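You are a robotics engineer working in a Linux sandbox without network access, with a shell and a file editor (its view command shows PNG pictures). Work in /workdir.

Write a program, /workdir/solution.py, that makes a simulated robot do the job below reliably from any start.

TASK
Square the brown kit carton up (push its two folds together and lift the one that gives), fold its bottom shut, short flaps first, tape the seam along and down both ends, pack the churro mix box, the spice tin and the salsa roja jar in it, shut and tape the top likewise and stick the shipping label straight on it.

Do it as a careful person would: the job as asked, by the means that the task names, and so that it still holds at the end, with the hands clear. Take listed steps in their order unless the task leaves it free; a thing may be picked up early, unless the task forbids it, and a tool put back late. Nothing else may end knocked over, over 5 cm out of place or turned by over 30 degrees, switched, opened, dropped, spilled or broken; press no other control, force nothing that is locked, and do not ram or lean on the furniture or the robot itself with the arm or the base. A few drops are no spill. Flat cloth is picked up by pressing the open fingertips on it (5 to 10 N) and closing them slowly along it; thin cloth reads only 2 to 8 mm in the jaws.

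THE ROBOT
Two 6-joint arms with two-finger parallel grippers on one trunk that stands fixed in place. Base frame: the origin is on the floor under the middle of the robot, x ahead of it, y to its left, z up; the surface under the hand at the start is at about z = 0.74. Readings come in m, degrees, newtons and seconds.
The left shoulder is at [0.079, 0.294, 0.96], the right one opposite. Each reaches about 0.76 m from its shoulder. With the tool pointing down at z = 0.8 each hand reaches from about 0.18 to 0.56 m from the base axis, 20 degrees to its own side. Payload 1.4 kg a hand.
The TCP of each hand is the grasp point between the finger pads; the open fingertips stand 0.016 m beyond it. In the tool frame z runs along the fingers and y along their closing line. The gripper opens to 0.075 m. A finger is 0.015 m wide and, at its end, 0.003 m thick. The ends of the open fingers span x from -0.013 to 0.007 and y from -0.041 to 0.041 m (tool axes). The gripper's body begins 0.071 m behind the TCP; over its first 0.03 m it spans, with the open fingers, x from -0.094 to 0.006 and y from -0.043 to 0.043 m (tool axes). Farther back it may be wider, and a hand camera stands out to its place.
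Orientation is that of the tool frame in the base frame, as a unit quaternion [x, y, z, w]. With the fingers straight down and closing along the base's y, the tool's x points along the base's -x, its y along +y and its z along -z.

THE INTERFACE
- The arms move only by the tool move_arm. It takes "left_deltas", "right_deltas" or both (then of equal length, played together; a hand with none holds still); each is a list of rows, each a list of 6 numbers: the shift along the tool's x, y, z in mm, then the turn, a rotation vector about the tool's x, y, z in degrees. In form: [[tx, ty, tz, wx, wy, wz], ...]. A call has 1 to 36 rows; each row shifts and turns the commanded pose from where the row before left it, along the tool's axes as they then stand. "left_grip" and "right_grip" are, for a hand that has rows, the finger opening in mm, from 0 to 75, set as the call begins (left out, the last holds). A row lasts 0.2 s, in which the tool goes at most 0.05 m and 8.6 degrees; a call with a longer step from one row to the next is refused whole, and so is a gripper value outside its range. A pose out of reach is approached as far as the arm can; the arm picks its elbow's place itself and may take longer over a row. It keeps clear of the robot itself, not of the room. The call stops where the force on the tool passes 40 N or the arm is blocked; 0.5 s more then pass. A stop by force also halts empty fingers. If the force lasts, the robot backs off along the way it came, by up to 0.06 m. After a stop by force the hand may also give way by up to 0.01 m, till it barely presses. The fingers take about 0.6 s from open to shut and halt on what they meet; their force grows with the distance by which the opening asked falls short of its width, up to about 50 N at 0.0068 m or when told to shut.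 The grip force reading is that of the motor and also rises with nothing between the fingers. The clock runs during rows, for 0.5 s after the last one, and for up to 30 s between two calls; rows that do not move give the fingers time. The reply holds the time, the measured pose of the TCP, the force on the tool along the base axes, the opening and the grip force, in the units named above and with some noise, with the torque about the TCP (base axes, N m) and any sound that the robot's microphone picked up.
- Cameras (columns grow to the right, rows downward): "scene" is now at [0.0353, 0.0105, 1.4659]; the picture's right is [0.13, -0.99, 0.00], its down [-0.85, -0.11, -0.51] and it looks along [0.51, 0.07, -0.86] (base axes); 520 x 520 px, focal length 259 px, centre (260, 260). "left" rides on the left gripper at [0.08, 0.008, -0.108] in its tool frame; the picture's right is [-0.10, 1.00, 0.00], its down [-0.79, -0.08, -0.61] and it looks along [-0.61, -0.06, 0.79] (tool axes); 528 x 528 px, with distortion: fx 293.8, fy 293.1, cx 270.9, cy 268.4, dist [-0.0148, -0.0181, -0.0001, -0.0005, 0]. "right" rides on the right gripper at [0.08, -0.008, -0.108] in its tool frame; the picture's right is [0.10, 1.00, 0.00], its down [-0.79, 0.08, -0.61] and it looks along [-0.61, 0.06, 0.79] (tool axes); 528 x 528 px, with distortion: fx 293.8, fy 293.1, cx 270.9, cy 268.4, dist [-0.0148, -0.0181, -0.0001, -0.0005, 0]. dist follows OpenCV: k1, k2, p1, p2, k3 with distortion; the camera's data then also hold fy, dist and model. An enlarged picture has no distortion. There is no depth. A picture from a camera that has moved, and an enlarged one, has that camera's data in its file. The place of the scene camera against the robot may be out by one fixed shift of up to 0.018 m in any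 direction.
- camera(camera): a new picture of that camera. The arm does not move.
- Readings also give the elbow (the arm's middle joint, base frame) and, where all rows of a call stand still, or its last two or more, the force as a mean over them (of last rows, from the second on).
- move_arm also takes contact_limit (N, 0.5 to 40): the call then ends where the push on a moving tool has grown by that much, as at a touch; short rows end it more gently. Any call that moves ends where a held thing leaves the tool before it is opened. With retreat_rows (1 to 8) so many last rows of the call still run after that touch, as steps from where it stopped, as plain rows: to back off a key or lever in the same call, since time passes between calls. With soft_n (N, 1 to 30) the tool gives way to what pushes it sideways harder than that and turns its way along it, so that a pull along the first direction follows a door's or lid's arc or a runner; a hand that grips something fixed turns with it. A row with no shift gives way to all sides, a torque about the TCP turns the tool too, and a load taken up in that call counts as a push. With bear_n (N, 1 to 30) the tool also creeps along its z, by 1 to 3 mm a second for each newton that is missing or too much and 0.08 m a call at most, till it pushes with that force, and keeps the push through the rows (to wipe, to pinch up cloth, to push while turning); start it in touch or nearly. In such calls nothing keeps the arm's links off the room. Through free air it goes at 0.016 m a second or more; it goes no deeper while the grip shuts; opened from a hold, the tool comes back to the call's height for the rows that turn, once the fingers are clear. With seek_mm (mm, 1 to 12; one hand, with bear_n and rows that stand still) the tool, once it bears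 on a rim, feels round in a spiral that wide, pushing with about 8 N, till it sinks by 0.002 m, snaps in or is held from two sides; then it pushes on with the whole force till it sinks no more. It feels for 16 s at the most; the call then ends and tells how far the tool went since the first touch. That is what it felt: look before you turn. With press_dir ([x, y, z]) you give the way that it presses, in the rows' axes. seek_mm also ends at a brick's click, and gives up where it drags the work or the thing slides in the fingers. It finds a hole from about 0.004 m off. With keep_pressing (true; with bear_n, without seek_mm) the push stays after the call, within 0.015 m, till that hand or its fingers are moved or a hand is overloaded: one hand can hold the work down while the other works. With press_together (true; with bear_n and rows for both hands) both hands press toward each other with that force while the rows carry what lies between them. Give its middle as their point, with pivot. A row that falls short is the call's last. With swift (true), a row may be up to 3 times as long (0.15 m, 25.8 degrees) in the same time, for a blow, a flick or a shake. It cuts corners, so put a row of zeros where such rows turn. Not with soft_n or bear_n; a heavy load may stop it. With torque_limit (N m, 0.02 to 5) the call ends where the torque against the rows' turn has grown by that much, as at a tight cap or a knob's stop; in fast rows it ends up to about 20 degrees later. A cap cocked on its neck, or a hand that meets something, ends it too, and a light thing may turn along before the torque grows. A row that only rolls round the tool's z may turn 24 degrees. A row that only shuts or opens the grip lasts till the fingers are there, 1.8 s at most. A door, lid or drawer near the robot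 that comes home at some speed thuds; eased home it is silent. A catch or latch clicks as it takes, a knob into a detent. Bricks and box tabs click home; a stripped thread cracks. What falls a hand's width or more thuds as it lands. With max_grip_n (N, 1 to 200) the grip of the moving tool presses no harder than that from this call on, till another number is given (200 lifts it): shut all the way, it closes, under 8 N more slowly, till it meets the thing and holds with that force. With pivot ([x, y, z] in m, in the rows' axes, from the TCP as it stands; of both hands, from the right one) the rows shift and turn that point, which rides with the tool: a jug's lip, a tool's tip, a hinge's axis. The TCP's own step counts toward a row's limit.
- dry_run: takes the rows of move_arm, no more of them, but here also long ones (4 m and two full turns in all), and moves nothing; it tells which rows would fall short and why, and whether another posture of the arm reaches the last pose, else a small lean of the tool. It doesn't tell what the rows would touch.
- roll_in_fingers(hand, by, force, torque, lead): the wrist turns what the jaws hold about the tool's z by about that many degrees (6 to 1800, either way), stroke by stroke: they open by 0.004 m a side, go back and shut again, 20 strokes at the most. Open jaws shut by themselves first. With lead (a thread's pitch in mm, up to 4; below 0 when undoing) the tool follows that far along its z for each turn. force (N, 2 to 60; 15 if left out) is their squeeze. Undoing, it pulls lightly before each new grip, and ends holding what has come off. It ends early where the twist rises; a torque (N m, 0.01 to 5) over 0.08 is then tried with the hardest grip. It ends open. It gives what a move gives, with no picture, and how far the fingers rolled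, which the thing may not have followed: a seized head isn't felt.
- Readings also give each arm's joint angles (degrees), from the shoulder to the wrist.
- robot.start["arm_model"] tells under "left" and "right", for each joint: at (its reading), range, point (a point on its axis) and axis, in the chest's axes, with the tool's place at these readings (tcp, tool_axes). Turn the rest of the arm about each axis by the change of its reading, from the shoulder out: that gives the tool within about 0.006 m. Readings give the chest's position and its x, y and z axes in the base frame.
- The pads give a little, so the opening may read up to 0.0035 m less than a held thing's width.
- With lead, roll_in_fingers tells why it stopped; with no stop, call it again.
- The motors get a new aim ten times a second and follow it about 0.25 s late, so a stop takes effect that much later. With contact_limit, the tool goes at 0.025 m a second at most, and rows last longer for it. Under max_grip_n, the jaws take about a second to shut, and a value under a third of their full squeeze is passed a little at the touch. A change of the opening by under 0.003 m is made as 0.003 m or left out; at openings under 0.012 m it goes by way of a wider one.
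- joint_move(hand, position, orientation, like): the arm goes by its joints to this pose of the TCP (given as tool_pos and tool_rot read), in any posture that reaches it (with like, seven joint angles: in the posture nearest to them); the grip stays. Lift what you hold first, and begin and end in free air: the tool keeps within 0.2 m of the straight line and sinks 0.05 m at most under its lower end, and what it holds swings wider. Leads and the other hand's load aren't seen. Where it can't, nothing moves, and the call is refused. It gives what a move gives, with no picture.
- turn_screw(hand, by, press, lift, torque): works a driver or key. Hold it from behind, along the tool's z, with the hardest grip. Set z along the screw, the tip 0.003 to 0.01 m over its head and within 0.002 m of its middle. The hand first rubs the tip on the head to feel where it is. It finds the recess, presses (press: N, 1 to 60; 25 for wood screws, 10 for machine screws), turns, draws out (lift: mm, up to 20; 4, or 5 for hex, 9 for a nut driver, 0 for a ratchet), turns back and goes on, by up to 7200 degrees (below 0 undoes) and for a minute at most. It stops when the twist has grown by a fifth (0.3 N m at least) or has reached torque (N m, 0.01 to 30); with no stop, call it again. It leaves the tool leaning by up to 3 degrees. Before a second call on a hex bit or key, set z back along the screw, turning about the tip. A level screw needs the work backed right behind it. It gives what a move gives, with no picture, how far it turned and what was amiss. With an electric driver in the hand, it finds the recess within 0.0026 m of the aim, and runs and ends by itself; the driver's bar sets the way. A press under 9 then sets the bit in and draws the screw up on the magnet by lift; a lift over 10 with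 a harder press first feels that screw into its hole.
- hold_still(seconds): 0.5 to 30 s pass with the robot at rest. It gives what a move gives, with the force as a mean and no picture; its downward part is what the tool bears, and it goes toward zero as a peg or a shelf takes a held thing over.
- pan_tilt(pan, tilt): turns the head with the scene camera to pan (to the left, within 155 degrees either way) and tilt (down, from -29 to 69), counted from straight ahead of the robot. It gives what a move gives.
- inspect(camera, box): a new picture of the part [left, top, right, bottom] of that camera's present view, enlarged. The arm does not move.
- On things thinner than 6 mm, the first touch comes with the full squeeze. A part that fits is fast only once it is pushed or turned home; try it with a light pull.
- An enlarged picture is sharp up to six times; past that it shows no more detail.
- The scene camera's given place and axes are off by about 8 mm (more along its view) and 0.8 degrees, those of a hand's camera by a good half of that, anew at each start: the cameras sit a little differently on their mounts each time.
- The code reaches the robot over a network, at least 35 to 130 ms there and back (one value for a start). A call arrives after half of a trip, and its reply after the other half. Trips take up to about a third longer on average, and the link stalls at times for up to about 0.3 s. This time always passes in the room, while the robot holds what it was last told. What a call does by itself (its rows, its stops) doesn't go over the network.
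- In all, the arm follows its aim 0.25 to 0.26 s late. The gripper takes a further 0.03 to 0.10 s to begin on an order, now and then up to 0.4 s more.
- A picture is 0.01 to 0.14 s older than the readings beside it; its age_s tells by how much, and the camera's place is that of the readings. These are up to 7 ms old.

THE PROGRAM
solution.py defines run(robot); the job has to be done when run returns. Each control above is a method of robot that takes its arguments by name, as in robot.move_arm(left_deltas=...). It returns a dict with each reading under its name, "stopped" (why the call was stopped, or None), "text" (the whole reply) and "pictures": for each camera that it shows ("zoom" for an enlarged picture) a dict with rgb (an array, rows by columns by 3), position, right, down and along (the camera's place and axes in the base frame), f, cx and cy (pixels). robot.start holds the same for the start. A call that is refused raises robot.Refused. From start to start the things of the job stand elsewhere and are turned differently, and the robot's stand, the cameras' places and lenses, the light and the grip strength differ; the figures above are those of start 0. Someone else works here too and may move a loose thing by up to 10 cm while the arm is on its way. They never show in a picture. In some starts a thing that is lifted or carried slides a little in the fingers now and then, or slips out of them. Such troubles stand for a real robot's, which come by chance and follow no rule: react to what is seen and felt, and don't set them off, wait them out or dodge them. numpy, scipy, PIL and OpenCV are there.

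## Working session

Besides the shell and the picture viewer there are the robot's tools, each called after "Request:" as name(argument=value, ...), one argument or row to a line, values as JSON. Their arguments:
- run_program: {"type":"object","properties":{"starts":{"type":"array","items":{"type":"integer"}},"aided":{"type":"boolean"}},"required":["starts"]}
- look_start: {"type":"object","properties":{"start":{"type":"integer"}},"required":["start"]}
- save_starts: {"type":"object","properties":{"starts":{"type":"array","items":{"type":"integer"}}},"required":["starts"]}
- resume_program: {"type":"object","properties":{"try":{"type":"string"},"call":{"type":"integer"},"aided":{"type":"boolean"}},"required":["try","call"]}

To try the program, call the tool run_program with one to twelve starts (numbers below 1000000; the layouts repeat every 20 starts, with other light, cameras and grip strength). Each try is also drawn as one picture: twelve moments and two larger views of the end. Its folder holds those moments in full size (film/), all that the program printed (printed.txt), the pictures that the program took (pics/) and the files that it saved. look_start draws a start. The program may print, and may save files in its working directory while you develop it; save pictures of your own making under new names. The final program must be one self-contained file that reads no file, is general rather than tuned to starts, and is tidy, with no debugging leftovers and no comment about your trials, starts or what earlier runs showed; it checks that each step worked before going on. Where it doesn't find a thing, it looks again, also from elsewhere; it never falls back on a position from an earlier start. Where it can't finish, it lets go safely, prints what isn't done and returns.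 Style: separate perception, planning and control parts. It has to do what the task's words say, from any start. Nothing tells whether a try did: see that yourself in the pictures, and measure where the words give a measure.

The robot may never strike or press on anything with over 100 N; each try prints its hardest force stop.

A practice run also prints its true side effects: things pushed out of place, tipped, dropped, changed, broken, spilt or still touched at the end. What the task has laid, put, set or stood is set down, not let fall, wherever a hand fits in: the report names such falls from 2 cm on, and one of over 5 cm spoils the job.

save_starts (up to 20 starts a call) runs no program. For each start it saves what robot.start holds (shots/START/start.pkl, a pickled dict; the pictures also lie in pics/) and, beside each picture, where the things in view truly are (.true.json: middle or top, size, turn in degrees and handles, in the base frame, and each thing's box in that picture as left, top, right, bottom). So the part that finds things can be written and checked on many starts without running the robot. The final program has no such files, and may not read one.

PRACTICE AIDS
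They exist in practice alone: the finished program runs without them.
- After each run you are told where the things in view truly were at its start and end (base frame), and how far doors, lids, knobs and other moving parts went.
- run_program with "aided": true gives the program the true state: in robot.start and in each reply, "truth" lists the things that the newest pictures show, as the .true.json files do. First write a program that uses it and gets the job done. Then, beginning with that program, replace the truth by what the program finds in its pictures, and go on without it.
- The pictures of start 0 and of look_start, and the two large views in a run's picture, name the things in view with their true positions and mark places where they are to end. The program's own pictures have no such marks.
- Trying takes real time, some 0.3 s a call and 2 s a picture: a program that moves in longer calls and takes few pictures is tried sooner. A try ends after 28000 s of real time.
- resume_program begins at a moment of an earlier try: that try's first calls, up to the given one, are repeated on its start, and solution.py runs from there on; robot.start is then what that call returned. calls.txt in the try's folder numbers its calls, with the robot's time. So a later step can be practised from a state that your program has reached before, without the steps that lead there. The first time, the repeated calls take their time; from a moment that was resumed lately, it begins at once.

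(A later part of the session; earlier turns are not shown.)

```bash
cd /workdir; cat lib/harness.py | head -150; echo; cut -c1-230 runs/063_start31/log.txt | sed -n 1,70p
```

```text
"""dev harness: logging, checkpoints for resume"""
import os,re,sys,time,pickle,contextlib,traceback,glob
import numpy as np, cv2
from core import *
np.set_printoptions(precision=3,suppress=True,linewidth=200)
class Spy:
    def __init__(s,robot,n=0): s.r=robot;s.start=robot.start;s.Refused=robot.Refused;s.n=n;s.truth={};s.clock=0;s.see(robot.start)
    seen={}
    def odd(s,l):
        k=re.sub(r'[-\d.]+','',l)[:40];s.seen[k]=s.seen.get(k,0)+1
        if s.seen[k]<=2 or 'heard' in l: print(f'[{s.n}]  text:',l[:150])
    def see(s,rep):
        s.clock=rep.get('clock',s.clock)
        t=rep.get('truth') or []
        if isinstance(t,dict): t=t.get('things',[])
        for x in t: s.truth[x['name']]=x
    def __getattr__(s,name):
        f=getattr(s.r,name)
        def call(**k):
            try: rep=f(**k)
            finally: s.n+=1
            s.see(rep)
            if rep.get('stopped'):
                print('  !stopped',name,rep['stopped'])
                with open('stops.txt','a') as g: print(s.n,name,{a:(np.round(b,1).tolist() if isinstance(b,list) else b) for a,b in k.items()},'\n',rep['text'],file=g)
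            if name=='dry_run' and 'other arm' in rep['text']: print(f'[{s.n}]  crowded',[f.name for f in traceback.extract_stack()][-5:-3],re.findall(r'row \d+: [^;)]*',rep['text'])[:1])
            elif name in('move_arm','joint_move','hold_still'):
                for l in rep['text'].splitlines():
                    if 'heard' in l and 'rip' not in l or not re.match(r'\s*(left|right|clock|chest|head|heard|pic|scene|truth|stopped|time|$)',l,re.I): s.odd(l)
            return rep
        return call
SPY=None;DRY=False
def start_no():
    m=re.search(r'start(\d+)',os.getcwd());return int(m.group(1)) if m else -1
def say(*a): print(f'[{SPY.n} {SPY.clock:.0f}s]',*a)
def save(job,tag):
    r=job.rig.robot;job.rig.robot=None
    pickle.dump((job,SPY.n,SPY.truth),open(f'ck_{tag}.pkl','wb'));job.rig.robot=r
def load(path):
    job,SPY.n,SPY.truth=pickle.load(open(path,'rb'));job.rig.robot=SPY
    if not hasattr(job.rig,'routes'): job.rig.routes={h:[] for h in HANDS}
    if not hasattr(job,'taped'): job.taped=0;job.labelled=False;job.rig.shares=dict.fromkeys(HANDS,1.)
    if DRY:
        m=SPY.r;m.job=job;Bench.belief=lambda b:b.carton and b.carton.faces();rig=job.rig;m.T={h:rig.tool(h) for h in HANDS};m.th.update(job.poses);m.w=dict(rig.widths)
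        for h,l in rig.loads.items(): m.held[h]=l and (l.name,l.T)
        rig.calibration=Calibration();rig.commanded=dict(m.T);rig.read(m.reply());rig.scene=m.start['pictures']['scene']
    elif 'left_tool_pos' in SPY.start: job.rig.read(SPY.start)
    return job
def snap(job,p,r=.2,tag=''):
    v=job.rig.view('scene',CORNERS*r*[1,1,.5]+p);cv2.imwrite(f'snap_{SPY.n:03d}{tag}.png',v.rgb[...,::-1]);return v
def tr(name,*keys):
    t=SPY.truth.get(name)
    return t and [t.get(k) for k in keys or ('centre','yaw','tilt')]
def flaps(end):
    return [SPY.truth.get(f'brown kit carton {w} {end} flap',{}).get('now') for w in WALLS]
def corner():
    for k,t in SPY.truth.items():
        if 'left wall' in k: return t['now']
        if 'back wall' in k: return 180-t['now']
def main(robot,body):
    global SPY
    SPY=Spy(robot)
    with open('log.txt','w',buffering=1) as f, contextlib.redirect_stdout(f):
        try: body(SPY)
        except Exception: traceback.print_exc(limit=-4,file=f)
        say('end')
TRACE=None
def n0(v): return '['+' '.join('%.0f'%x if x is not None else '-' for x in v)+']'
def trace(job):
    """logs every move to trace.txt"""
    global TRACE,JOB
    JOB=job;keep_views()
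    TRACE=open('trace.txt','a',buffering=1);send=Rig.send
    def logged(rig,commands,*a,**k):
        names=[f.name for f in traceback.extract_stack()[:-1] if f.name not in('send','logged','main','run','<module>')][-3:]
        before=dict(rig.commanded)
        try: send(rig,commands,*a,**k)
        except Stopped as e:
            if not DRY and 'left the tool' not in str(e):
                pickle.dump((before,commands,rig.reply|{'pictures':0}),open(f'stop_{SPY.n}.pkl','wb'));rig.view('scene')
                for h in commands: rig.view(h)
            raise
        finally:
            G=job.carton.ground[:3,:3] if job.carton else np.eye(3);t=''
            for h in [h for h in HANDS if h in commands or rig.aims[h].force.any()]:
                A=rig.aims[h];t+=f" {h[0].upper()}{'' if rig.shares[h]==1 else '*%.2f'%rig.shares[h]} lag{n0((apply(rig.tool(h),A.at)-apply(A.T,A.at))@G*1e3)} F{n0(np.array(rig.reply[h+'_contact_force'])@G)} w{rig.widths[h]*1e3:.0f}"
            c=tr('brown kit carton');end='top' if job.carton and job.carton.stance==ON_BOTTOM else 'bottom'
            snd=' '.join(re.findall(r'[^.\n]*(?:heard|ound:|microphone)[^.\n]*',rig.reply['text']))
            if c: t+=f" | {n0(np.array(c[0])*1e3)} {c[1]:.0f} {c[2]} c{corner() or 0:.0f} {n0(flaps(end))}"
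            print(f"{SPY.n} {SPY.clock:.0f}s {'/'.join(names)}{t} {snd} {rig.reply['stopped'] or ''}",file=TRACE)
            if 'lay_label' in names and LEFT in commands and not DRY and 'shift' not in names and 'rest' not in names:
                print('   label',tr('shipping label','centre','yaw','tilt'),'tip',n0(apply(rig.tool(LEFT),fingertip())*1e3),file=TRACE)
                rig.view(LEFT);rig.view('scene',apply(rig.tool(LEFT),CORNERS*.1))
    Rig.send=logged
def hsnap(job,hand,tag='h'): cv2.imwrite(f'snap_{SPY.n+1:03d}{tag}.png',job.rig.view(hand).rgb[...,::-1])
def true_carton(job):
    t=tr('brown kit carton')
    if not t: return job.carton
    c=job.carton;yaw=c.place[2]+wrap(t[1]-c.place[2],180);p=np.array(t[0])[:2]
    n=heading(yaw+90)[:2];p=p+.077*n*np.sign((c.place[:2]-p)@n);return c.but(place=(p[0],p[1],yaw))
def true_gun(job):
    """corrects the load pose by the truth (gun not flat)"""
    rig=job.rig;g=SPY.truth['red tape gun'];T=rig.tool(RIGHT)@rig.loads[RIGHT].T;h,c=apply(inv(T),[g['handles'][0],g['centre']])
    a=unit([.094,.017,0]);b=unit(c-h);ax=np.cross(a,b);D=pose(h,turn(np.degrees(ax)));say('gun error',n0(h*1e3),n0(np.degrees(ax)));rig.loads[RIGHT].T=rig.loads[RIGHT].T@D
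def look_at(hand,target,facing,solids,other,dist=(.45,.65)):
    r=np.random.default_rng(0);S=unit(r.normal(0,1,(20000,3)));S=S[(S@facing<-.25)&(S[:,2]<-.1)&(S[:,0]<.35)]
    P=np.array([placed(frame(s,unit(r.normal(0,1,3)))@frame(unit([-.7,0,.79]),X).T,EYE,target-r.uniform(*dist)*s) for s in S]);m=merit(hand,P[:,None],hand_balls(OPEN),solids,.03);P,S=P[m>.5],S[m>.5]
    d=apart(arm_balls(hand,inverse(hand,P)[0],hand_balls(OPEN)),other);k=np.argmax(np.minimum(d,.05)*20-.5*np.abs(S@facing+.65));say('look',S[k],d[k]);return P[k]
def hzoom(job,hand,p,r):
    rig=job.rig
    if not hasattr(rig,'hv') or hand not in rig.hv: rig.hv={hand:rig.view(hand)}
    v=rig.hv[hand];v.readings=dict(rig.readings);v.T=rig.calibration.camera_pose(v);uv=v.project(np.array([p]))[0];d=np.linalg.norm(p-v.T[:3,3]);k=int(293*r/d);uv=np.clip(uv,k,527-k)
    pic=rig.robot.inspect(camera=hand,box=[int(uv[0]-k),int(uv[1]-k),int(uv[0]+k),int(uv[1]+k)])['pictures']['zoom'];cv2.imwrite(f'snap_{SPY.n:03d}h.png',pic['rgb'][...,::-1])
def watch(job):
    """logs the roller's steps"""
    for name in ('bear','sight'):
        def wrapd(r,*a,f=getattr(Roller,name),name=name,**k):
            out=f(r,*a,**k);rig=r.rig;c=r.carton;G=rig.tool(RIGHT)@rig.loads[RIGHT].T;g=SPY.truth.get('red tape gun');t=''
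            if g:
                tc=true_carton(job);h,m=np.array(g['handles'][0]),np.array(g['centre']);d=m-apply(G,[.094,.017,0]);t=n0(apply(inv(tc.lid),apply(G,ROLLER)+d+(d-(h-G[:3,3]))*1.4)*1e3)+' box'+n0((tc.place-c.place)*[1e3,1e3,1])
            say(name,n0(np.multiply(a,[1e3,1,1][:len(a)])),'%.0f'%(1e3*(out or 0)),'RIP'*rig.heard('rip'),'at',n0(apply(inv(c.lid),apply(G,ROLLER)+r.error(G))*1e3),'true',t,'F',n0(rig.exerted(RIGHT)@c.lid[:3,:3]),'e',n0(r.error(G)@c.lid[:3,:3]*1e3));return out
        setattr(Roller,name,wrapd)
def ends(job):
    rig=job.rig;c=job.carton
    for h in HANDS:
        rig.travel({h:look_at(h,apply(c.lid,[-END*SIDE[h],0,-.02]),-SIDE[h]*c.lid[:3,0],job.room.without(),rig.body(OTHER[h]),(.25,.4))},{h:OPEN});hsnap(job,h,h[0]);job.rest(h)
    snap(job,c.lid[:3,3])

def keep_views():
    """saves each view with its pose and the truth, for offline vision work"""
    view=Rig.view
    def logged(rig,*a,**k):
        v=view(rig,*a,**k)
        if not DRY: pickle.dump((dict(camera=v.camera,T=v.T,K=v.K,dist=v.dist,mount=v.mount,readings=v.readings,clear=v.clear.astype(bool),png=cv2.imencode('.png',v.rgb)[1]),SPY.truth,
            [f.name for f in traceback.extract_stack()[:-1]][-4:],JOB and (JOB.carton,JOB.poses)),open(f'view_{SPY.n:03d}.pkl','wb'))
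        return v
    Rig.view=logged
JOB=None
def get_view(path):
    d,truth,names,state=pickle.load(open(path,'rb'));K=d['K']
    v=View(d['camera'],dict(rgb=cv2.imdecode(d['png'],1),f=K[0,0],fy=K[1,1],cx=K[0,2],cy=K[1,2],dist=d['dist']),d['T'])
    v.clear=d['clear'].astype(np.float32);v.mount=d['mount'];v.readings=d['readings'];v.truth=truth;v.names=names;v.state=state;return v

TN={BOX:BOX,TIN:TIN,JAR:JAR,GUN:'red tape gun',LABEL:'shipping label'}
def true_place(job):
    """true place of the carton in the program's convention, and its tilt"""
    t=tr('brown kit carton')
    if not t: return None
    if t[0][2]<.76: return np.array([*t[0][:2],t[1]])
    if job.carton.stance==LYING: return np.array([*t[0][:2],job.carton.place[2]+wrap(t[1]-job.carton.place[2],180)])

[21 22s]  confirm churr True [490 215 -30] [-3 -8 -1]
[21 22s]  confirm spice True [510 38 -59] [-5 -9 -1]
[21 22s]  confirm salsa True [382 -55 -96] [-7 -7 -0]
[21 22s]  confirm tape  True [440 -599 3] [-22 -5 0]
[21 22s]  confirm label True [639 20 -75] [-9 -10 -1]
[21 22s] DONE 0 finding the things
[24 58s]  confirm spice True [509 41 -59] [-6 -6 -1]
[33 71s]  confirm spice True [641 229 -61] [-3 -6 -3]
[35 75s]  confirm salsa True [383 -55 -93] [-6 -7 -0]
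[44 87s]  confirm salsa True [363 243 -0] [-1 -7 -0]
[47 93s]  see slide_flat/expect_carton 0.83 lying [506 -205 -107] c2 [0 0 0 0] err [-11 -7 -1] c2 [0 -0 0 0]
[50 100s]  see square_up/slide_flat 0.82 lying [465 -158 -102] c2 [0 0 0 0] err [-52 40 4] c2 [0 -0 0 0]
[53 106s]  see slide_flat/expect_carton 0.81 lying [465 -159 -102] c2 [0 0 0 0] err [-52 39 4] c2 [0 -0 0 0]
[56 113s]  see square_up/slide_flat 0.93 lying [431 -114 -108] c2 [0 0 0 0] err [-86 84 -2] c2 [-0 -0 0 0]
[59 117s]  see break_open/expect_carton 0.94 lying [431 -114 -108] c2 [0 0 0 0] err [-10 -7 -1] c2 [-0 -0 0 0]
[67 138s]  see square_up/square 0.71 lying [420 -100 -105] c90 [0 0 0 0] err [-9 -8 -1] c89 [0 -0 0 0]
[67 138s] DONE 1 squaring the carton
[71 151s]  see lead/expect_carton 0.74 lying [420 -101 -105] c90 [0 0 0 0] err [-9 -9 -1] c89 [0 -0 0 0]
[77 160s]  see roll_up/lead 0.65 on its op [393 -40 -77] c92 [0 0 0 0] err [-6 -10 -0] c87 [0 -0 1 0]
[77 160s] DONE 2 standing it bottom up
[81 168s]  confirm tape  True [463 -602 3] [1 -8 0]
[93 181s]  confirm tape  True [492 -564 44] [-14 -3 -1]
[96 195s]  see lead/expect_carton 0.69 on its op [391 -41 -76] c94 [0 0 0 0] err [-8 -11 1] c87 [0 -0 1 0]
[102 203s]  see shift/lead 0.79 on its op [396 -99 -80] c94 [0 0 0 0] err [-7 -11 -1] c87 [-1 -0 1 0]
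[106 211s]  see crease/expect_carton 0.43 on its op [394 -91 -79] c88 [0 0 0 0] err [-8 -2 -0] c87 [-1 -0 1 0]
[113 224s]  see fold_short_flaps/crease 0.57 on its op [408 -111 -76] c94 [27 0 0 0] err [-6 -11 -1] c85 [-1 -0 1 26]
[115 227s]  see crease/expect_carton 0.75 on its op [409 -112 -76] c94 [27 0 0 0] err [-5 -12 -1] c85 [-1 -0 1 26]
[122 239s]  see fold_short_flaps/crease 0.64 on its op [410 -131 -72] c94 [27 27 0 0] err [-6 -12 -1] c86 [-1 28 -2 26]
[125 244s]  see overbend_short_flaps/expect_carton 0.59 on its op [409 -130 -72] c93 [27 27 0 0] err [-7 -11 -1] c86 [-1 28 -2 26]
[134 262s]  see fold_short_flaps/overbend_short_flaps 0.58 on its op [412 -141 -71] c93 [90 90 0 0] err [-6 -11 -1] c87 [-2 98 -2 97]
[138 268s]  see lead/expect_carton 0.60 on its op [412 -140 -71] c92 [90 90 0 0] err [-6 -10 -1] c87 [-2 98 -2 97]
[144 276s]  see shift/lead 0.59 on its op [446 -138 -89] c92 [90 90 0 0] err [-3 -12 -3] c87 [-1 92 -1 88]
[147 282s]  see shut_long_flaps/expect_carton 0.64 on its op [445 -138 -89] c92 [90 90 0 0] err [-5 -11 -3] c87 [-1 92 -1 88]
[159 295s] FAIL whole/seal/shut_long_flaps/fold the fingers have slipped off a long flap
  !stopped move_arm stopped in row 2 (left hand): the held thing left the tool; the commanded pose is now the measured one
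[161 298s] FAIL relax/stroke/drive/halt stopped in row 2 (left hand): the held thing left the tool; the commanded pose is now the measured one
[167 305s]  see whole/recover 0.82 on its op [391 -134 -101] c92 [90 90 50 0] err [-8 -10 -1] c87 [-0 92 15 88]
[170 311s]  see lead/expect_carton 0.74 on its op [391 -134 -101] c92 [90 90 50 0] err [-8 -9 -1] c87 [-0 92 15 88]
[176 318s]  see shift/lead 0.74 on its op [455 -141 -90] c90 [90 90 50 0] err [-5 -11 -3] c87 [0 92 15 88]
[179 325s]  see shut_long_flaps/expect_carton 0.55 on its op [453 -141 -89] c92 [90 90 50 0] err [-8 -11 -2] c87 [0 92 15 88]
[192 339s] FAIL whole/seal/shut_long_flaps/fold the fingers have slipped off a long flap
  !stopped move_arm stopped in row 3 (left hand): the held thing left the tool; the commanded pose is now the measured one
[195 343s] FAIL back_off/stroke/drive/halt stopped in row 3 (left hand): the held thing left the tool; the commanded pose is now the measured one
[202 351s]  see whole/recover 0.68 on its op [402 -135 -104] c92 [90 90 50 0] err [-9 -10 -2] c87 [-0 91 16 88]
[205 357s]  see lead/expect_carton 0.80 on its op [402 -136 -103] c92 [90 90 50 0] err [-9 -11 -1] c87 [-0 91 16 88]
[211 364s]  see shift/lead 0.65 on its op [457 -141 -88] c91 [90 90 50 0] err [-8 -9 -1] c87 [0 91 16 88]
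[214 371s]  see shut_long_flaps/expect_carton 0.72 on its op [465 -137 -87] c90 [90 90 50 0] err [-3 -10 -2] c88 [0 91 16 88]
[227 385s] FAIL whole/seal/shut_long_flaps/fold the fingers have slipped off a long flap
  !stopped move_arm stopped in row 1 (left hand): the held thing left the tool; the commanded pose is now the measured one
[229 387s] FAIL relax/stroke/drive/halt stopped in row 1 (left hand): the held thing left the tool; the commanded pose is now the measured one
[236 396s]  see whole/recover 0.79 on its op [403 -133 -102] c92 [90 90 50 0] err [-9 -10 -2] c87 [-0 91 16 87]
[239 402s]  see lead/expect_carton 0.72 on its op [403 -132 -101] c92 [90 90 50 0] err [-9 -9 -1] c87 [-0 91 16 87]
[245 410s]  see shift/lead 0.78 on its op [461 -143 -90] c91 [90 90 50 0] err [-6 -11 -3] c87 [-0 91 16 87]
[248 416s]  see shut_long_flaps/expect_carton 0.74 on its op [459 -144 -89] c92 [90 90 50 0] err [-8 -12 -2] c87 [-0 91 16 87]
[266 435s] FAIL whole/seal/shut_long_flaps/fold a long flap does not give
[274 445s]  see whole/recover 0.86 on its op [413 -139 -97] c92 [90 90 50 0] err [-8 -10 -2] c87 [0 91 16 87]
[277 451s]  see lead/expect_carton 0.80 on its op [413 -138 -96] c92 [90 90 50 0] err [-7 -10 -1] c87 [0 91 16 87]
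[283 458s]  see shift/lead 0.70 on its op [457 -140 -89] c91 [90 90 50 0] err [-8 -9 -1] c87 [-0 91 16 87]
[286 465s]  see shut_long_flaps/expect_carton 0.76 on its op [457 -142 -89] c92 [90 90 50 0] err [-8 -11 -1] c87 [-0 91 16 87]
[298 478s] FAIL whole/seal/shut_long_flaps/fold the fingers have slipped off a long flap
[307 489s]  see whole/recover 0.80 on its op [403 -131 -102] c92 [90 90 50 0] err [-9 -11 -2] c87 [-0 91 16 87]
[310 495s]  see lead/expect_carton 0.81 on its op [403 -131 -101] c92 [90 90 50 0] err [-8 -10 -1] c87 [-0 91 16 87]
[316 502s]  see shift/lead 0.78 on its op [458 -141 -89] c91 [90 90 50 0] err [-8 -8 -1] c87 [0 91 16 87]
[319 509s]  see shut_long_flaps/expect_carton 0.63 on its op [457 -143 -89] c93 [90 90 50 0] err [-9 -11 -1] c87 [0 91 16 87]
[337 527s] FAIL whole/seal/shut_long_flaps/fold a long flap does not give
Traceback (most recent call last):
  File "/workdir/lib/core.py", line 3136, in seal
    self.shut_long_flaps()
    ~~~~~~~~~~~~~~~~~~~~^^
  File "/workdir/lib/core.py", line 3042, in shut_long_flaps
```

```bash
cd /workdir; W=200 ./tt 063 31 145 162; echo; W=200 ./tt 063 31 249 268; echo; W=200 ./tt 063 38 155 172;  echo; W=200 ./tt 063 38 236 254
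```

```text
145 slf/travel/grip L lag[-0 -0 1] F[1 1 1] w60 | [373 -132 866] -86 90 c87 [-1 92 -1 88]  
146 slf/travel/drive L lag[-0 -2 1] F[-1 -2 0] w60 R lag[2 -1 -0] F[-0 -7 -2] w0 | [373 -132 866] -86 90 c87 [-1 92 -1 88]  
148 slf/drive L lag[1 -1 -2] F[4 4 2] w60 | [373 -132 866] -86 90 c87 [-1 92 -1 88]  
149 seal/slf/grip L lag[0 -1 -2] F[0 0 0] w3 | [373 -131 867] -87 90 c87 [-1 92 -1 88]  
150 fold/drive L lag[-1 -1 -3] F[0 1 5] w3 R lag[2 0 -4] F[-1 8 1] w0 | [373 -131 866] -87 90 c87 [-1 92 -1 88]  
151 fold/drive L lag[-1 1 -3] F[1 -3 3] w3 R lag[2 -12 -14] F[1 3 4] w0 | [371 -131 866] -89 90 c88 [-1 92 20 88]  
152 fold/drive L lag[-1 0 -4] F[1 -3 6] w3 R lag[2 -9 -13] F[0 7 5] w0 | [371 -131 866] -89 90 c88 [-0 92 34 88]  
153 fold/drive L lag[-2 0 -3] F[2 -3 5] w3 R lag[2 3 -4] F[0 4 3] w0 | [370 -131 866] -89 90 c88 [-0 92 34 88]  
154 fold/drive L lag[-1 -3 -3] F[4 1 5] w3 R lag[3 13 5] F[0 0 5] w0 | [368 -131 866] -89 90 c88 [-0 92 30 88]  
155 fold/drive L lag[-2 -3 -3] F[-2 -3 2] w3 R lag[2 16 3] F[-1 7 5] w0 | [367 -131 866] -89 90 c88 [0 92 30 88]  
156 fold/drive L lag[-2 -4 -3] F[5 1 6] w3 R lag[3 16 2] F[0 4 6] w0 | [366 -131 866] -89 90 c88 [0 92 30 88]  
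157 fold/drive L lag[-2 -9 -4] F[-3 -2 1] w3 R lag[6 27 2] F[1 1 6] w0 | [361 -131 866] -89 90 c88 [1 92 20 88]  
158 fold/drive L lag[-2 -18 -5] F[-3 -7 0] w3 R lag[8 11 -8] F[1 10 3] w0 | [354 -131 865] -92 84 c88 [9 92 28 88]  
159 fold/drive L lag[-3 -20 -5] F[-0 -5 3] w3 R lag[7 11 1] F[2 7 4] w0 | [352 -131 865] -92 83 c88 [10 92 28 88]  
160 let_go/back_off/grip L lag[-6 -9 -8] F[-1 -4 4] w18 R lag[7 -2 -5] F[2 7 4] w0 | [340 -122 866] -107 90 c92 [5 92 28 88]  
161 relax/drive L lag[0 0 0] F[0 0 0] w18 R lag[0 0 0] F[0 0 -0] w0 | [339 -120 866] -107 90 c92 [2 92 17 88]  ROW 2 (left hand): the held thing left the tool
162 back_off/drive L lag[3 2 -1] F[5 3 1] w18 | [333 -116 866] -103 90 c88 [0 92 15 88]  

249 slf/drive L lag[1 -1 -3] F[5 6 2] w60 | [390 -136 866] -87 90 c87 [-0 91 16 87]  
250 seal/slf/grip L lag[-1 -1 -1] F[2 1 1] w3 | [388 -136 867] -88 90 c88 [-1 91 16 87]  
251 fold/drive L lag[-0 -2 -3] F[-3 -4 2] w3 R lag[1 0 -3] F[-0 8 2] w0 | [388 -136 866] -88 90 c87 [-1 91 16 87]  
252 fold/drive L lag[-2 2 -3] F[1 -0 4] w3 R lag[1 -12 -13] F[-1 6 2] w0 | [390 -136 866] -88 90 c87 [-1 91 23 87]  
253 fold/drive L lag[-2 -1 -2] F[4 4 7] w3 R lag[2 -1 -5] F[-0 7 3] w0 | [387 -136 866] -89 89 c88 [0 91 27 87]  
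254 fold/drive L lag[-2 -3 -2] F[-2 -4 2] w3 R lag[2 4 2] F[0 -4 -1] w0 | [384 -136 867] -90 89 c88 [2 91 32 87]  
255 fold/drive L lag[-2 -4 -3] F[-2 -3 3] w3 R lag[1 14 11] F[-1 -3 2] w0 | [382 -136 866] -90 90 c89 [0 91 29 87]  
256 fold/drive L lag[-2 -4 -3] F[0 -1 5] w3 R lag[0 15 8] F[2 -3 3] w0 | [382 -136 866] -90 90 c89 [0 91 29 87]  
257 fold/drive L lag[-2 -3 -2] F[6 2 8] w3 R lag[1 14 7] F[0 3 5] w0 | [382 -136 866] -90 90 c89 [0 91 30 87]  
258 fold/drive L lag[-2 -4 -2] F[1 -1 6] w3 R lag[1 13 5] F[-0 6 5] w0 | [381 -136 866] -90 90 c89 [0 91 32 87]  
259 fold/drive L lag[-2 -4 -2] F[2 -1 7] w3 R lag[1 13 4] F[1 1 5] w0 | [381 -136 866] -90 90 c89 [0 91 33 87]  
260 fold/drive L lag[-2 -9 -3] F[1 -0 5] w3 R lag[5 29 -1] F[-1 0 3] w0 | [377 -136 866] -90 90 c88 [2 91 22 87]  
261 fold/drive L lag[-2 -19 -4] F[-3 -4 4] w3 R lag[5 12 -4] F[1 6 2] w0 | [369 -136 865] -92 83 c89 [10 91 27 87]  
262 fold/drive L lag[-3 -17 -3] F[-1 -3 6] w3 R lag[3 11 8] F[1 10 3] w0 | [370 -136 866] -92 84 c89 [9 91 29 87]  
263 fold/drive L lag[-3 -17 -4] F[-0 -5 4] w3 R lag[2 8 8] F[-0 5 0] w0 | [370 -136 865] -92 84 c89 [9 91 30 87]  
264 fold/drive L lag[-3 -17 -4] F[0 -5 4] w3 R lag[2 7 5] F[1 5 2] w0 | [370 -136 865] -92 84 c89 [8 91 32 87]  
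265 fold/drive L lag[-2 -16 -5] F[-7 -10 0] w3 R lag[3 18 6] F[0 1 3] w0 | [367 -136 865] -92 89 c89 [3 91 32 87]  
266 fold/drive L lag[-2 -14 -4] F[-0 -4 5] w3 R lag[3 18 5] F[1 1 5] w0 | [368 -136 865] -92 89 c89 [3 91 34 87]  
267 let_go/back_off/grip L lag[-4 -10 -5] F[1 -3 4] w18 R lag[3 13 4] F[0 3 6] w0 | [361 -132 866] -97 90 c92 [4 91 30 88]  
268 relax/drive L lag[-1 -5 -1] F[1 2 0] w18 R lag[1 5 2] F[0 5 1] w0 | [358 -130 866] -98 90 c92 [3 91 21 87]  

156 slf/travel/grip L lag[2 2 1] F[1 1 -0] w60 | [359 -135 866] -87 90 c87 [-1 91 -0 91]  
157 slf/travel/drive L lag[0 1 -1] F[0 1 1] w60 R lag[-0 1 -0] F[1 -8 -2] w0 | [359 -135 866] -87 90 c87 [-1 91 -0 91]  
159 slf/drive L lag[1 -0 -3] F[3 3 2] w60 | [359 -135 866] -87 90 c87 [-1 91 -0 91]  
160 seal/slf/grip L lag[-0 -1 -3] F[-1 -0 0] w3 | [356 -135 867] -86 90 c87 [-1 91 -0 91]  
161 fold/drive L lag[-1 -0 -4] F[-3 -4 2] w3 R lag[0 3 -2] F[0 3 1] w0 | [356 -135 867] -87 90 c87 [-1 91 -0 91]  
162 fold/drive L lag[-1 2 -4] F[1 -5 4] w3 R lag[3 -11 -16] F[1 9 3] w0 | [355 -135 866] -88 90 c88 [-1 91 23 91]  
163 fold/drive L lag[-1 -1 -3] F[-1 -4 1] w3 R lag[3 -9 -13] F[1 9 3] w0 | [352 -135 866] -88 89 c88 [1 91 35 91]  
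164 fold/drive L lag[-1 -2 -4] F[0 -6 5] w3 R lag[4 5 -2] F[1 3 1] w0 | [350 -135 866] -88 89 c88 [1 91 33 91]  
165 fold/drive L lag[-2 -5 -4] F[2 -1 5] w3 R lag[4 15 6] F[0 1 3] w0 | [347 -135 866] -88 90 c88 [0 91 31 91]  
166 fold/drive L lag[-2 -6 -4] F[4 2 8] w3 R lag[4 17 4] F[-0 7 6] w0 | [346 -135 866] -88 90 c88 [0 91 30 91]  
167 fold/drive L lag[-2 -6 -4] F[-1 -4 3] w3 R lag[4 18 4] F[-0 7 7] w0 | [346 -135 866] -88 90 c88 [1 91 30 91]  
168 fold/drive L lag[-1 -6 -4] F[-3 -4 3] w3 R lag[4 18 3] F[0 10 7] w0 | [346 -135 866] -88 90 c88 [1 91 30 91]  
169 fold/drive L lag[-2 -9 -4] F[2 -0 4] w3 R lag[7 30 3] F[1 -2 7] w0 | [343 -135 866] -88 90 c88 [1 91 21 90]  
170 fold/drive L lag[-2 -19 -5] F[-4 -9 1] w3 R lag[9 15 -8] F[0 9 2] w0 | [335 -135 865] -91 83 c88 [9 91 28 90]  
171 let_go/back_off/grip L lag[-5 -9 -8] F[-1 -5 3] w18 R lag[11 3 -14] F[1 6 1] w0 | [323 -124 866] -106 90 c92 [5 91 21 90]  
172 relax/drive L lag[0 0 0] F[-1 0 -0] w18 R lag[0 0 0] F[0 0 -0] w0 | [323 -124 866] -106 90 c92 [1 91 17 90]  ROW 2 (left hand): the held thing left the tool

236 slf/travel/grip L lag[-1 -3 2] F[-0 1 0] w60 R lag[-1 0 1] F[1 2 2] w0 | [360 -124 866] -87 90 c89 [-1 91 15 90]  
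237 slf/travel/drive L lag[-1 0 2] F[1 1 1] w60 R lag[2 -1 1] F[1 -3 0] w0 | [360 -124 866] -87 90 c89 [-1 91 15 90]  
239 slf/drive L lag[-2 -0 -3] F[3 3 2] w60 | [360 -124 866] -87 90 c89 [-1 91 15 90]  
240 seal/slf/grip L lag[-2 -0 -2] F[-0 -1 0] w3 | [358 -124 866] -86 90 c89 [-1 91 15 90]  
241 fold/drive L lag[-3 1 -2] F[3 3 6] w3 R lag[1 -0 -4] F[0 1 0] w0 | [359 -124 866] -86 90 c89 [-1 91 15 90]  
242 fold/drive L lag[-4 2 -2] F[4 3 6] w3 R lag[2 -10 -13] F[1 0 -1] w0 | [358 -124 866] -86 89 c89 [-0 91 24 90]  
243 fold/drive L lag[-4 -2 -2] F[-3 -6 1] w3 R lag[1 -1 -2] F[-0 7 2] w0 | [355 -124 866] -87 87 c90 [2 91 30 90]  
244 fold/drive L lag[-3 -6 -3] F[-2 -3 2] w3 R lag[2 6 6] F[1 2 1] w0 | [351 -125 866] -88 86 c90 [4 91 31 90]  
245 fold/drive L lag[-3 -5 -3] F[-1 -5 3] w3 R lag[1 7 5] F[-0 -1 1] w0 | [350 -125 866] -88 87 c91 [4 91 32 90]  
246 fold/drive L lag[-3 -6 -3] F[-1 -3 3] w3 R lag[1 16 11] F[0 1 3] w0 | [348 -125 866] -87 90 c91 [1 91 32 90]  
247 fold/drive L lag[-3 -5 -3] F[-1 -4 3] w3 R lag[1 15 10] F[1 1 5] w0 | [348 -125 866] -87 90 c91 [1 91 32 90]  
248 fold/drive L lag[-3 -5 -3] F[1 -2 5] w3 R lag[1 14 7] F[1 0 5] w0 | [348 -125 866] -87 90 c91 [1 91 35 90]  
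249 fold/drive L lag[-3 -5 -3] F[-5 -6 2] w3 R lag[1 13 5] F[-0 2 7] w0 | [348 -125 866] -87 90 c91 [1 91 37 90]  
250 fold/drive L lag[-3 -5 -3] F[-0 -4 5] w3 R lag[2 9 2] F[-1 8 9] w0 | [348 -125 866] -87 90 c91 [1 91 45 90]  
251 fold/drive L lag[-3 -9 -4] F[-4 -6 1] w3 R lag[4 30 0] F[-1 4 7] w0 | [344 -125 865] -87 90 c91 [2 91 30 90]  
252 fold/drive L lag[-1 -21 -4] F[-1 -4 4] w3 R lag[4 13 -2] F[1 3 -0] w0 | [334 -128 866] -90 84 c92 [8 91 30 90]  
253 let_go/back_off/grip L lag[-7 -12 -8] F[2 0 3] w18 R lag[5 5 -6] F[-0 5 2] w0 | [325 -117 866] -100 90 c92 [3 91 27 90]  
254 relax/drive L lag[-1 -2 0] F[4 3 3] w18 R lag[1 3 1] F[0 -1 -0] w0 | [325 -116 866] -100 90 c92 [2 91 25 90]  
```

```bash
cd /workdir; for s in 6 10 13 20 24 35 39 32; do echo "=== $s"; grep -E "FAIL|DONE (10)|!stopped|Traceback|Error" runs/063_start$s/log.txt | cut -c1-160; done; W=200 ./tt 063 6 1 400 | grep -E "slf" | head -24
```

```text
=== 6
[526 828s] DONE 10 putting the tape gun back
=== 10
[154 286s] FAIL whole/seal/shut_long_flaps/fold a long flap does not give
[552 882s] DONE 10 putting the tape gun back
=== 13
[144 279s] FAIL whole/seal/shut_long_flaps/fold the fingers have slipped off a long flap
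[520 885s] DONE 10 putting the tape gun back
=== 20
[7 11s] FAIL _run_code/whole/survey/travel the right hand does not arrive
[172 301s] FAIL _run_code/whole/seal/measure_for_taping the carton is not to be seen
[214 362s] FAIL _run_code/whole/seal/measure_for_taping the carton is not to be seen
[375 634s] FAIL pack/pick_for_packing/take/stroke the robot is in its own way
[586 958s] DONE 10 putting the tape gun back
=== 24
  !stopped move_arm stopped in row 5 (left hand): the held thing left the tool; the commanded pose is now the measured one
[264 478s] FAIL pack/travel/drive/halt stopped in row 5 (left hand): the held thing left the tool; the commanded pose is now the measured one
[472 780s] DONE 10 putting the tape gun back
=== 35
[330 620s] FAIL whole/seal/shut_long_flaps/expect_carton the carton is not where it was
[481 842s] DONE 10 putting the tape gun back
=== 39
[500 825s] DONE 10 putting the tape gun back
=== 32
[126 277s] FAIL whole/seal/fold_short_flaps/overbend_short_flaps the short flaps do not give
[141 305s] FAIL whole/seal/fold_short_flaps/overbend_short_flaps the short flaps do not give
[366 706s] FAIL whole/seal/fold_short_flaps/overbend_short_flaps the short flaps do not give
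[381 731s] FAIL whole/seal/fold_short_flaps/overbend_short_flaps the short flaps do not give
[572 1043s] DONE 10 putting the tape gun back
146 slf/travel/grip L lag[-1 -0 1] F[-2 -1 -2] w60 | [389 -138 866] -88 90 c87 [-1 90 1 86]  
147 slf/travel/drive L lag[0 -3 1] F[-2 -2 -1] w60 R lag[-2 -4 -1] F[0 -6 -2] w0 | [389 -138 866] -88 90 c87 [-1 90 1 86]  
150 slf/drive L lag[1 -2 -1] F[4 3 2] w60 | [389 -138 866] -88 90 c87 [-1 90 1 86]  
151 seal/slf/grip L lag[0 -2 -1] F[-0 1 -1] w3 | [384 -139 866] -88 90 c88 [-0 90 1 86]  
159 slf/drive L lag[-0 -7 -1] F[-3 -4 0] w3 R lag[6 6 -7] F[-0 -2 16] w0 | [377 -139 866] -90 90 c87 [1 90 90 90]  
160 seal/slf/grip L lag[2 -2 1] F[-2 -1 -1] w30 R lag[6 6 -7] F[-2 -3 16] w0 | [377 -139 866] -90 90 c87 [1 90 90 90]  
161 slf/drive L lag[0 0 0] F[-6 -5 -4] w30 R lag[6 6 -7] F[-0 -3 16] w0 | [377 -139 866] -90 90 c87 [1 90 90 90]  
162 slf/drive L lag[2 -0 1] F[3 2 2] w0 R lag[6 6 -7] F[1 -3 16] w0 | [377 -139 866] -90 90 c87 [1 90 90 90]  
170 slf/drive L lag[7 -12 -1] F[0 -2 11] w0 R lag[4 10 -7] F[-0 -1 16] w0 | [381 -139 866] -90 90 c87 [90 90 90 90]  
171 slf/drive L lag[5 -6 -4] F[-0 -2 16] w54 R lag[4 6 -7] F[0 -1 15] w0 | [378 -139 866] -90 90 c87 [90 90 90 90]  
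381 slf/travel/grip L lag[0 5 -4] F[1 -0 -0] w60 R lag[0 -1 -2] F[0 1 -1] w0 | [541 -130 792] -88 90 c87 [0 85 -1 92]  
382 slf/travel/drive L lag[-2 3 1] F[-1 -1 -1] w60 R lag[-1 0 -1] F[1 -4 -0] w0 | [541 -130 792] -88 90 c87 [0 85 -1 92]  
385 slf/drive L lag[-1 3 2] F[-1 -1 2] w60 | [541 -130 792] -88 90 c87 [0 85 -1 92]  
386 seal/slf/grip L lag[-1 1 2] F[2 2 1] w3 | [541 -130 792] -88 90 c87 [0 85 -0 92]  
393 slf/drive L lag[-0 0 2] F[3 4 0] w3 R lag[4 2 -9] F[-1 1 17] w0 | [540 -131 792] -88 90 c87 [90 90 -1 92]  
394 seal/slf/grip L lag[-1 1 2] F[-0 1 -0] w30 R lag[4 2 -9] F[0 1 17] w0 | [540 -131 792] -88 90 c87 [90 90 -1 92]  
395 slf/drive L lag[0 -1 -4] F[-4 -6 -2] w30 R lag[4 2 -9] F[0 1 18] w0 | [540 -131 792] -88 90 c87 [90 90 -1 92]  
396 slf/drive L lag[-1 -1 -1] F[2 1 1] w0 R lag[4 2 -9] F[-0 1 16] w0 | [540 -131 792] -88 90 c87 [90 90 -1 92]  
```

```bash
cd /workdir; for s in 6 39 24 10 13; do echo "== $s"; W=200 ./tt 063 $s 1 200 | grep -E "^[0-9]+ (fold/drive|seal/slf/grip)" | sed 's/fold\/drive//' | awk 'NR<=17' | grep -v "w0 R lag" | cut -c1-130; done
```

```text
== 6
151 seal/slf/grip L lag[0 -2 -1] F[-0 1 -1] w3 | [384 -139 866] -88 90 c88 [-0 90 1 86]  
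152  L lag[-1 -2 -2] F[3 3 4] w3 R lag[-2 1 1] F[0 7 2] w0 | [384 -138 866] -88 90 c87 [-0 90 2 86]  
153  L lag[-1 1 -2] F[-3 -7 1] w3 R lag[-1 -9 -12] F[-1 9 5] w0 | [383 -139 866] -89 90 c87 [-0 90 30 86]  
154  L lag[-1 -1 -2] F[3 -0 6] w3 R lag[-0 -3 -10] F[-1 10 3] w0 | [381 -139 866] -89 90 c87 [1 90 40 86]  
155  L lag[-2 -4 -2] F[-1 -6 2] w3 R lag[3 7 3] F[-1 9 5] w0 | [377 -139 866] -90 90 c87 [1 90 40 86]  
156  L lag[-1 -5 -2] F[-1 -5 4] w3 R lag[2 10 7] F[-0 4 7] w0 | [377 -139 866] -90 90 c87 [1 90 52 86]  
157  L lag[-1 -5 -2] F[4 2 7] w3 R lag[3 6 1] F[-0 6 6] w0 | [377 -139 866] -90 90 c87 [1 90 62 87]  
158  L lag[-1 -6 -2] F[3 2 6] w3 R lag[3 5 -3] F[-0 -4 5] w0 | [377 -139 866] -90 90 c87 [1 90 88 90]  
160 seal/slf/grip L lag[2 -2 1] F[-2 -1 -1] w30 R lag[6 6 -7] F[-2 -3 16] w0 | [377 -139 866] -90 90 c87 [1 90 90 90]  
== 39
119 seal/slf/grip L lag[1 -0 -3] F[0 -1 0] w3 | [363 -142 866] -88 90 c88 [-1 91 1 91]  
120  L lag[0 -0 -5] F[-1 -2 0] w3 R lag[4 0 -1] F[1 7 2] w0 | [363 -142 866] -88 90 c88 [-1 91 1 91]  
121  L lag[-1 1 -4] F[-2 -7 3] w3 R lag[5 -10 -14] F[0 1 1] w0 | [361 -142 866] -89 90 c88 [-0 91 28 91]  
122  L lag[-1 -1 -4] F[-2 -4 4] w3 R lag[5 -5 -12] F[1 9 3] w0 | [358 -142 866] -90 89 c88 [1 91 39 91]  
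123  L lag[-1 -4 -5] F[-2 -7 3] w3 R lag[4 7 1] F[1 1 2] w0 | [355 -142 866] -90 89 c89 [2 91 38 91]  
124  L lag[-1 -5 -5] F[-5 -8 0] w3 R lag[4 18 9] F[-0 -2 5] w0 | [354 -142 866] -90 90 c89 [1 91 40 91]  
125  L lag[-1 -5 -5] F[-1 -5 2] w3 R lag[3 17 6] F[1 3 8] w0 | [354 -142 866] -90 90 c89 [1 91 44 91]  
126  L lag[-1 -5 -5] F[2 -2 4] w3 R lag[4 11 -0] F[1 7 7] w0 | [354 -142 866] -90 90 c89 [1 91 57 91]  
127  L lag[-1 -6 -4] F[5 4 6] w3 R lag[4 8 -5] F[0 -3 5] w0 | [354 -142 866] -90 90 c89 [1 91 87 91]  
129 seal/slf/grip L lag[0 -2 -3] F[-1 -1 -1] w30 R lag[6 10 -8] F[0 -2 16] w0 | [354 -142 866] -90 90 c89 [1 91 90 91]  
== 24
111 seal/slf/grip L lag[0 1 -5] F[2 2 0] w3 | [377 -138 866] -90 90 c88 [-0 90 0 91]  
112  L lag[-0 0 -6] F[1 2 6] w3 R lag[-1 4 2] F[-1 7 1] w0 | [377 -138 866] -90 90 c88 [-0 90 1 91]  
113  L lag[-2 3 -6] F[0 -4 1] w3 R lag[0 -7 -11] F[1 8 5] w0 | [376 -138 866] -90 90 c87 [0 90 30 91]  
114  L lag[-2 -1 -5] F[5 0 4] w3 R lag[2 -2 -8] F[0 9 3] w0 | [372 -138 866] -91 89 c87 [2 90 39 91]  
115  L lag[-3 -5 -6] F[-2 -7 2] w3 R lag[3 10 4] F[-1 10 4] w0 | [368 -138 866] -92 89 c87 [3 90 39 91]  
116  L lag[-3 -7 -6] F[1 -4 4] w3 R lag[3 -0 -2] F[0 9 5] w0 | [365 -138 866] -92 89 c87 [3 90 52 91]  
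117  L lag[-2 -7 -6] F[-1 -2 2] w3 R lag[4 -5 -6] F[-1 -1 3] w0 | [366 -138 866] -92 90 c87 [2 90 75 91]  
118  L lag[-1 -6 -5] F[4 4 6] w3 R lag[3 -2 -2] F[1 -6 3] w0 | [367 -138 866] -92 90 c87 [1 90 86 91]  
120 seal/slf/grip L lag[0 -1 -4] F[2 2 1] w30 R lag[7 -0 -7] F[-0 -1 16] w0 | [369 -138 866] -92 90 c87 [1 90 90 91]  
== 10
138 seal/slf/grip L lag[1 -2 -2] F[1 1 1] w3 | [364 -144 866] -87 90 c88 [-1 91 -1 88]  
139  L lag[-1 -2 -3] F[6 6 7] w3 R lag[0 -2 -5] F[-1 5 0] w0 | [363 -143 867] -87 90 c88 [-1 91 -1 88]  
140  L lag[-2 1 -4] F[-3 -8 2] w3 R lag[2 -13 -14] F[-1 2 2] w0 | [363 -143 866] -87 90 c87 [-0 91 25 88]  
141  L lag[-2 -1 -4] F[1 -3 4] w3 R lag[2 -10 -14] F[1 2 2] w0 | [361 -143 866] -88 90 c88 [0 91 38 88]  
142  L lag[-2 -3 -4] F[-0 -5 4] w3 R lag[4 2 -2] F[-0 1 2] w0 | [357 -143 866] -89 90 c88 [1 91 36 88]  
143  L lag[-2 -4 -3] F[1 -1 5] w3 R lag[4 13 8] F[0 1 4] w0 | [356 -143 866] -89 90 c88 [1 91 36 88]  
144  L lag[-2 -4 -4] F[-3 -6 1] w3 R lag[4 13 6] F[1 6 8] w0 | [356 -143 866] -89 90 c88 [1 91 38 88]  
145  L lag[-2 -4 -3] F[-2 -5 3] w3 R lag[4 9 3] F[1 6 8] w0 | [356 -143 866] -89 90 c88 [1 91 44 88]  
146  L lag[-1 -9 -4] F[-1 -2 4] w3 R lag[4 29 2] F[-1 -1 6] w0 | [352 -143 866] -89 90 c88 [2 91 33 88]  
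147  L lag[-2 -17 -4] F[-1 -3 6] w3 R lag[8 12 -6] F[1 10 3] w0 | [343 -144 866] -90 86 c87 [7 91 33 88]  
148  L lag[-2 -15 -4] F[2 -4 5] w3 R lag[5 2 -0] F[1 8 3] w0 | [344 -144 866] -90 87 c87 [6 91 46 88]  
149  L lag[-1 -14 -4] F[1 -2 6] w3 R lag[5 8 5] F[1 1 5] w0 | [345 -144 866] -90 90 c87 [3 91 52 88]  
150  L lag[-1 -14 -4] F[2 0 5] w3 R lag[2 22 5] F[1 0 6] w0 | [345 -144 866] -90 90 c87 [2 91 60 88]  
151  L lag[-1 -5 -3] F[-3 -4 3] w3 R lag[1 -17 -11] F[-0 4 4] w0 | [355 -144 866] -90 90 c87 [0 91 66 88]  
152  L lag[0 -3 -3] F[2 1 4] w3 R lag[1 -22 -13] F[1 -6 2] w0 | [359 -145 866] -89 90 c87 [-0 91 66 88]  
153  L lag[0 -3 -3] F[-2 -4 2] w3 R lag[1 -22 -13] F[0 -3 4] w0 | [361 -144 867] -88 90 c87 [-0 91 67 88]  
154  L lag[-0 -1 -3] F[2 -0 4] w3 R lag[2 -20 -9] F[-0 3 5] w0 | [362 -144 867] -88 90 c87 [-0 91 78 88]  
== 13
134 seal/slf/grip L lag[-0 -1 -2] F[1 1 0] w3 | [368 -135 867] -87 90 c88 [-0 93 -1 88]  
135  L lag[-1 -1 -3] F[6 4 6] w3 R lag[1 1 -3] F[0 6 2] w0 | [368 -135 867] -87 90 c88 [-0 93 -1 88]  
136  L lag[-2 1 -4] F[-2 -6 3] w3 R lag[2 -11 -13] F[-1 10 3] w0 | [366 -135 866] -89 90 c88 [0 93 26 88]  
137  L lag[-2 -1 -3] F[2 -1 6] w3 R lag[2 -6 -13] F[1 10 3] w0 | [364 -135 866] -89 90 c88 [1 93 38 88]  
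138  L lag[-2 -4 -4] F[-6 -11 -0] w3 R lag[5 6 -0] F[1 3 2] w0 | [360 -135 866] -90 90 c88 [2 93 37 88]  
139  L lag[-2 -5 -3] F[2 1 6] w3 R lag[4 17 9] F[1 2 3] w0 | [359 -135 866] -89 90 c87 [2 93 37 88]  
140  L lag[-2 -5 -4] F[-2 -5 2] w3 R lag[4 16 6] F[0 4 7] w0 | [359 -135 866] -89 90 c87 [2 93 41 88]  
141  L lag[-2 -5 -3] F[4 1 7] w3 R lag[4 13 4] F[-1 7 7] w0 | [359 -135 866] -89 90 c87 [2 93 46 88]  
142  L lag[-2 -10 -4] F[2 1 8] w3 R lag[5 31 4] F[0 4 8] w0 | [354 -135 866] -89 90 c88 [2 93 34 88]  
143  L lag[-2 -16 -4] F[-1 -4 4] w3 R lag[6 15 -4] F[-1 10 3] w0 | [348 -135 866] -91 87 c87 [7 93 37 88]  
144  L lag[-4 7 -3] F[-0 -1 1] w3 R lag[1 -33 -12] F[1 -2 2] w0 | [374 -132 867] -88 90 c87 [-1 93 29 88]  
167 seal/slf/grip L lag[-0 -0 -2] F[1 1 -0] w3 | [373 -132 866] -88 90 c88 [-0 93 29 88]  
168  L lag[-0 -1 -3] F[2 5 5] w3 R lag[0 0 -4] F[-1 4 1] w0 | [373 -132 866] -88 90 c88 [-0 93 29 88]  
169  L lag[-1 3 -3] F[2 3 5] w3 R lag[-0 -13 -17] F[1 5 -0] w0 | [375 -132 866] -89 90 c88 [-0 93 33 88]  
170  L lag[-1 3 -3] F[-4 -7 0] w3 R lag[1 -4 -8] F[0 4 2] w0 | [375 -132 866] -89 90 c87 [-0 93 38 88]  
171  L lag[-1 2 -3] F[-1 -2 2] w3 R lag[1 4 3] F[-1 -2 1] w0 | [374 -132 866] -89 90 c87 [0 93 44 88]  
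172  L lag[-1 2 -3] F[-0 0 4] w3 R lag[-0 7 9] F[1 -1 3] w0 | [373 -132 866] -89 90 c87 [0 93 52 88]  
```

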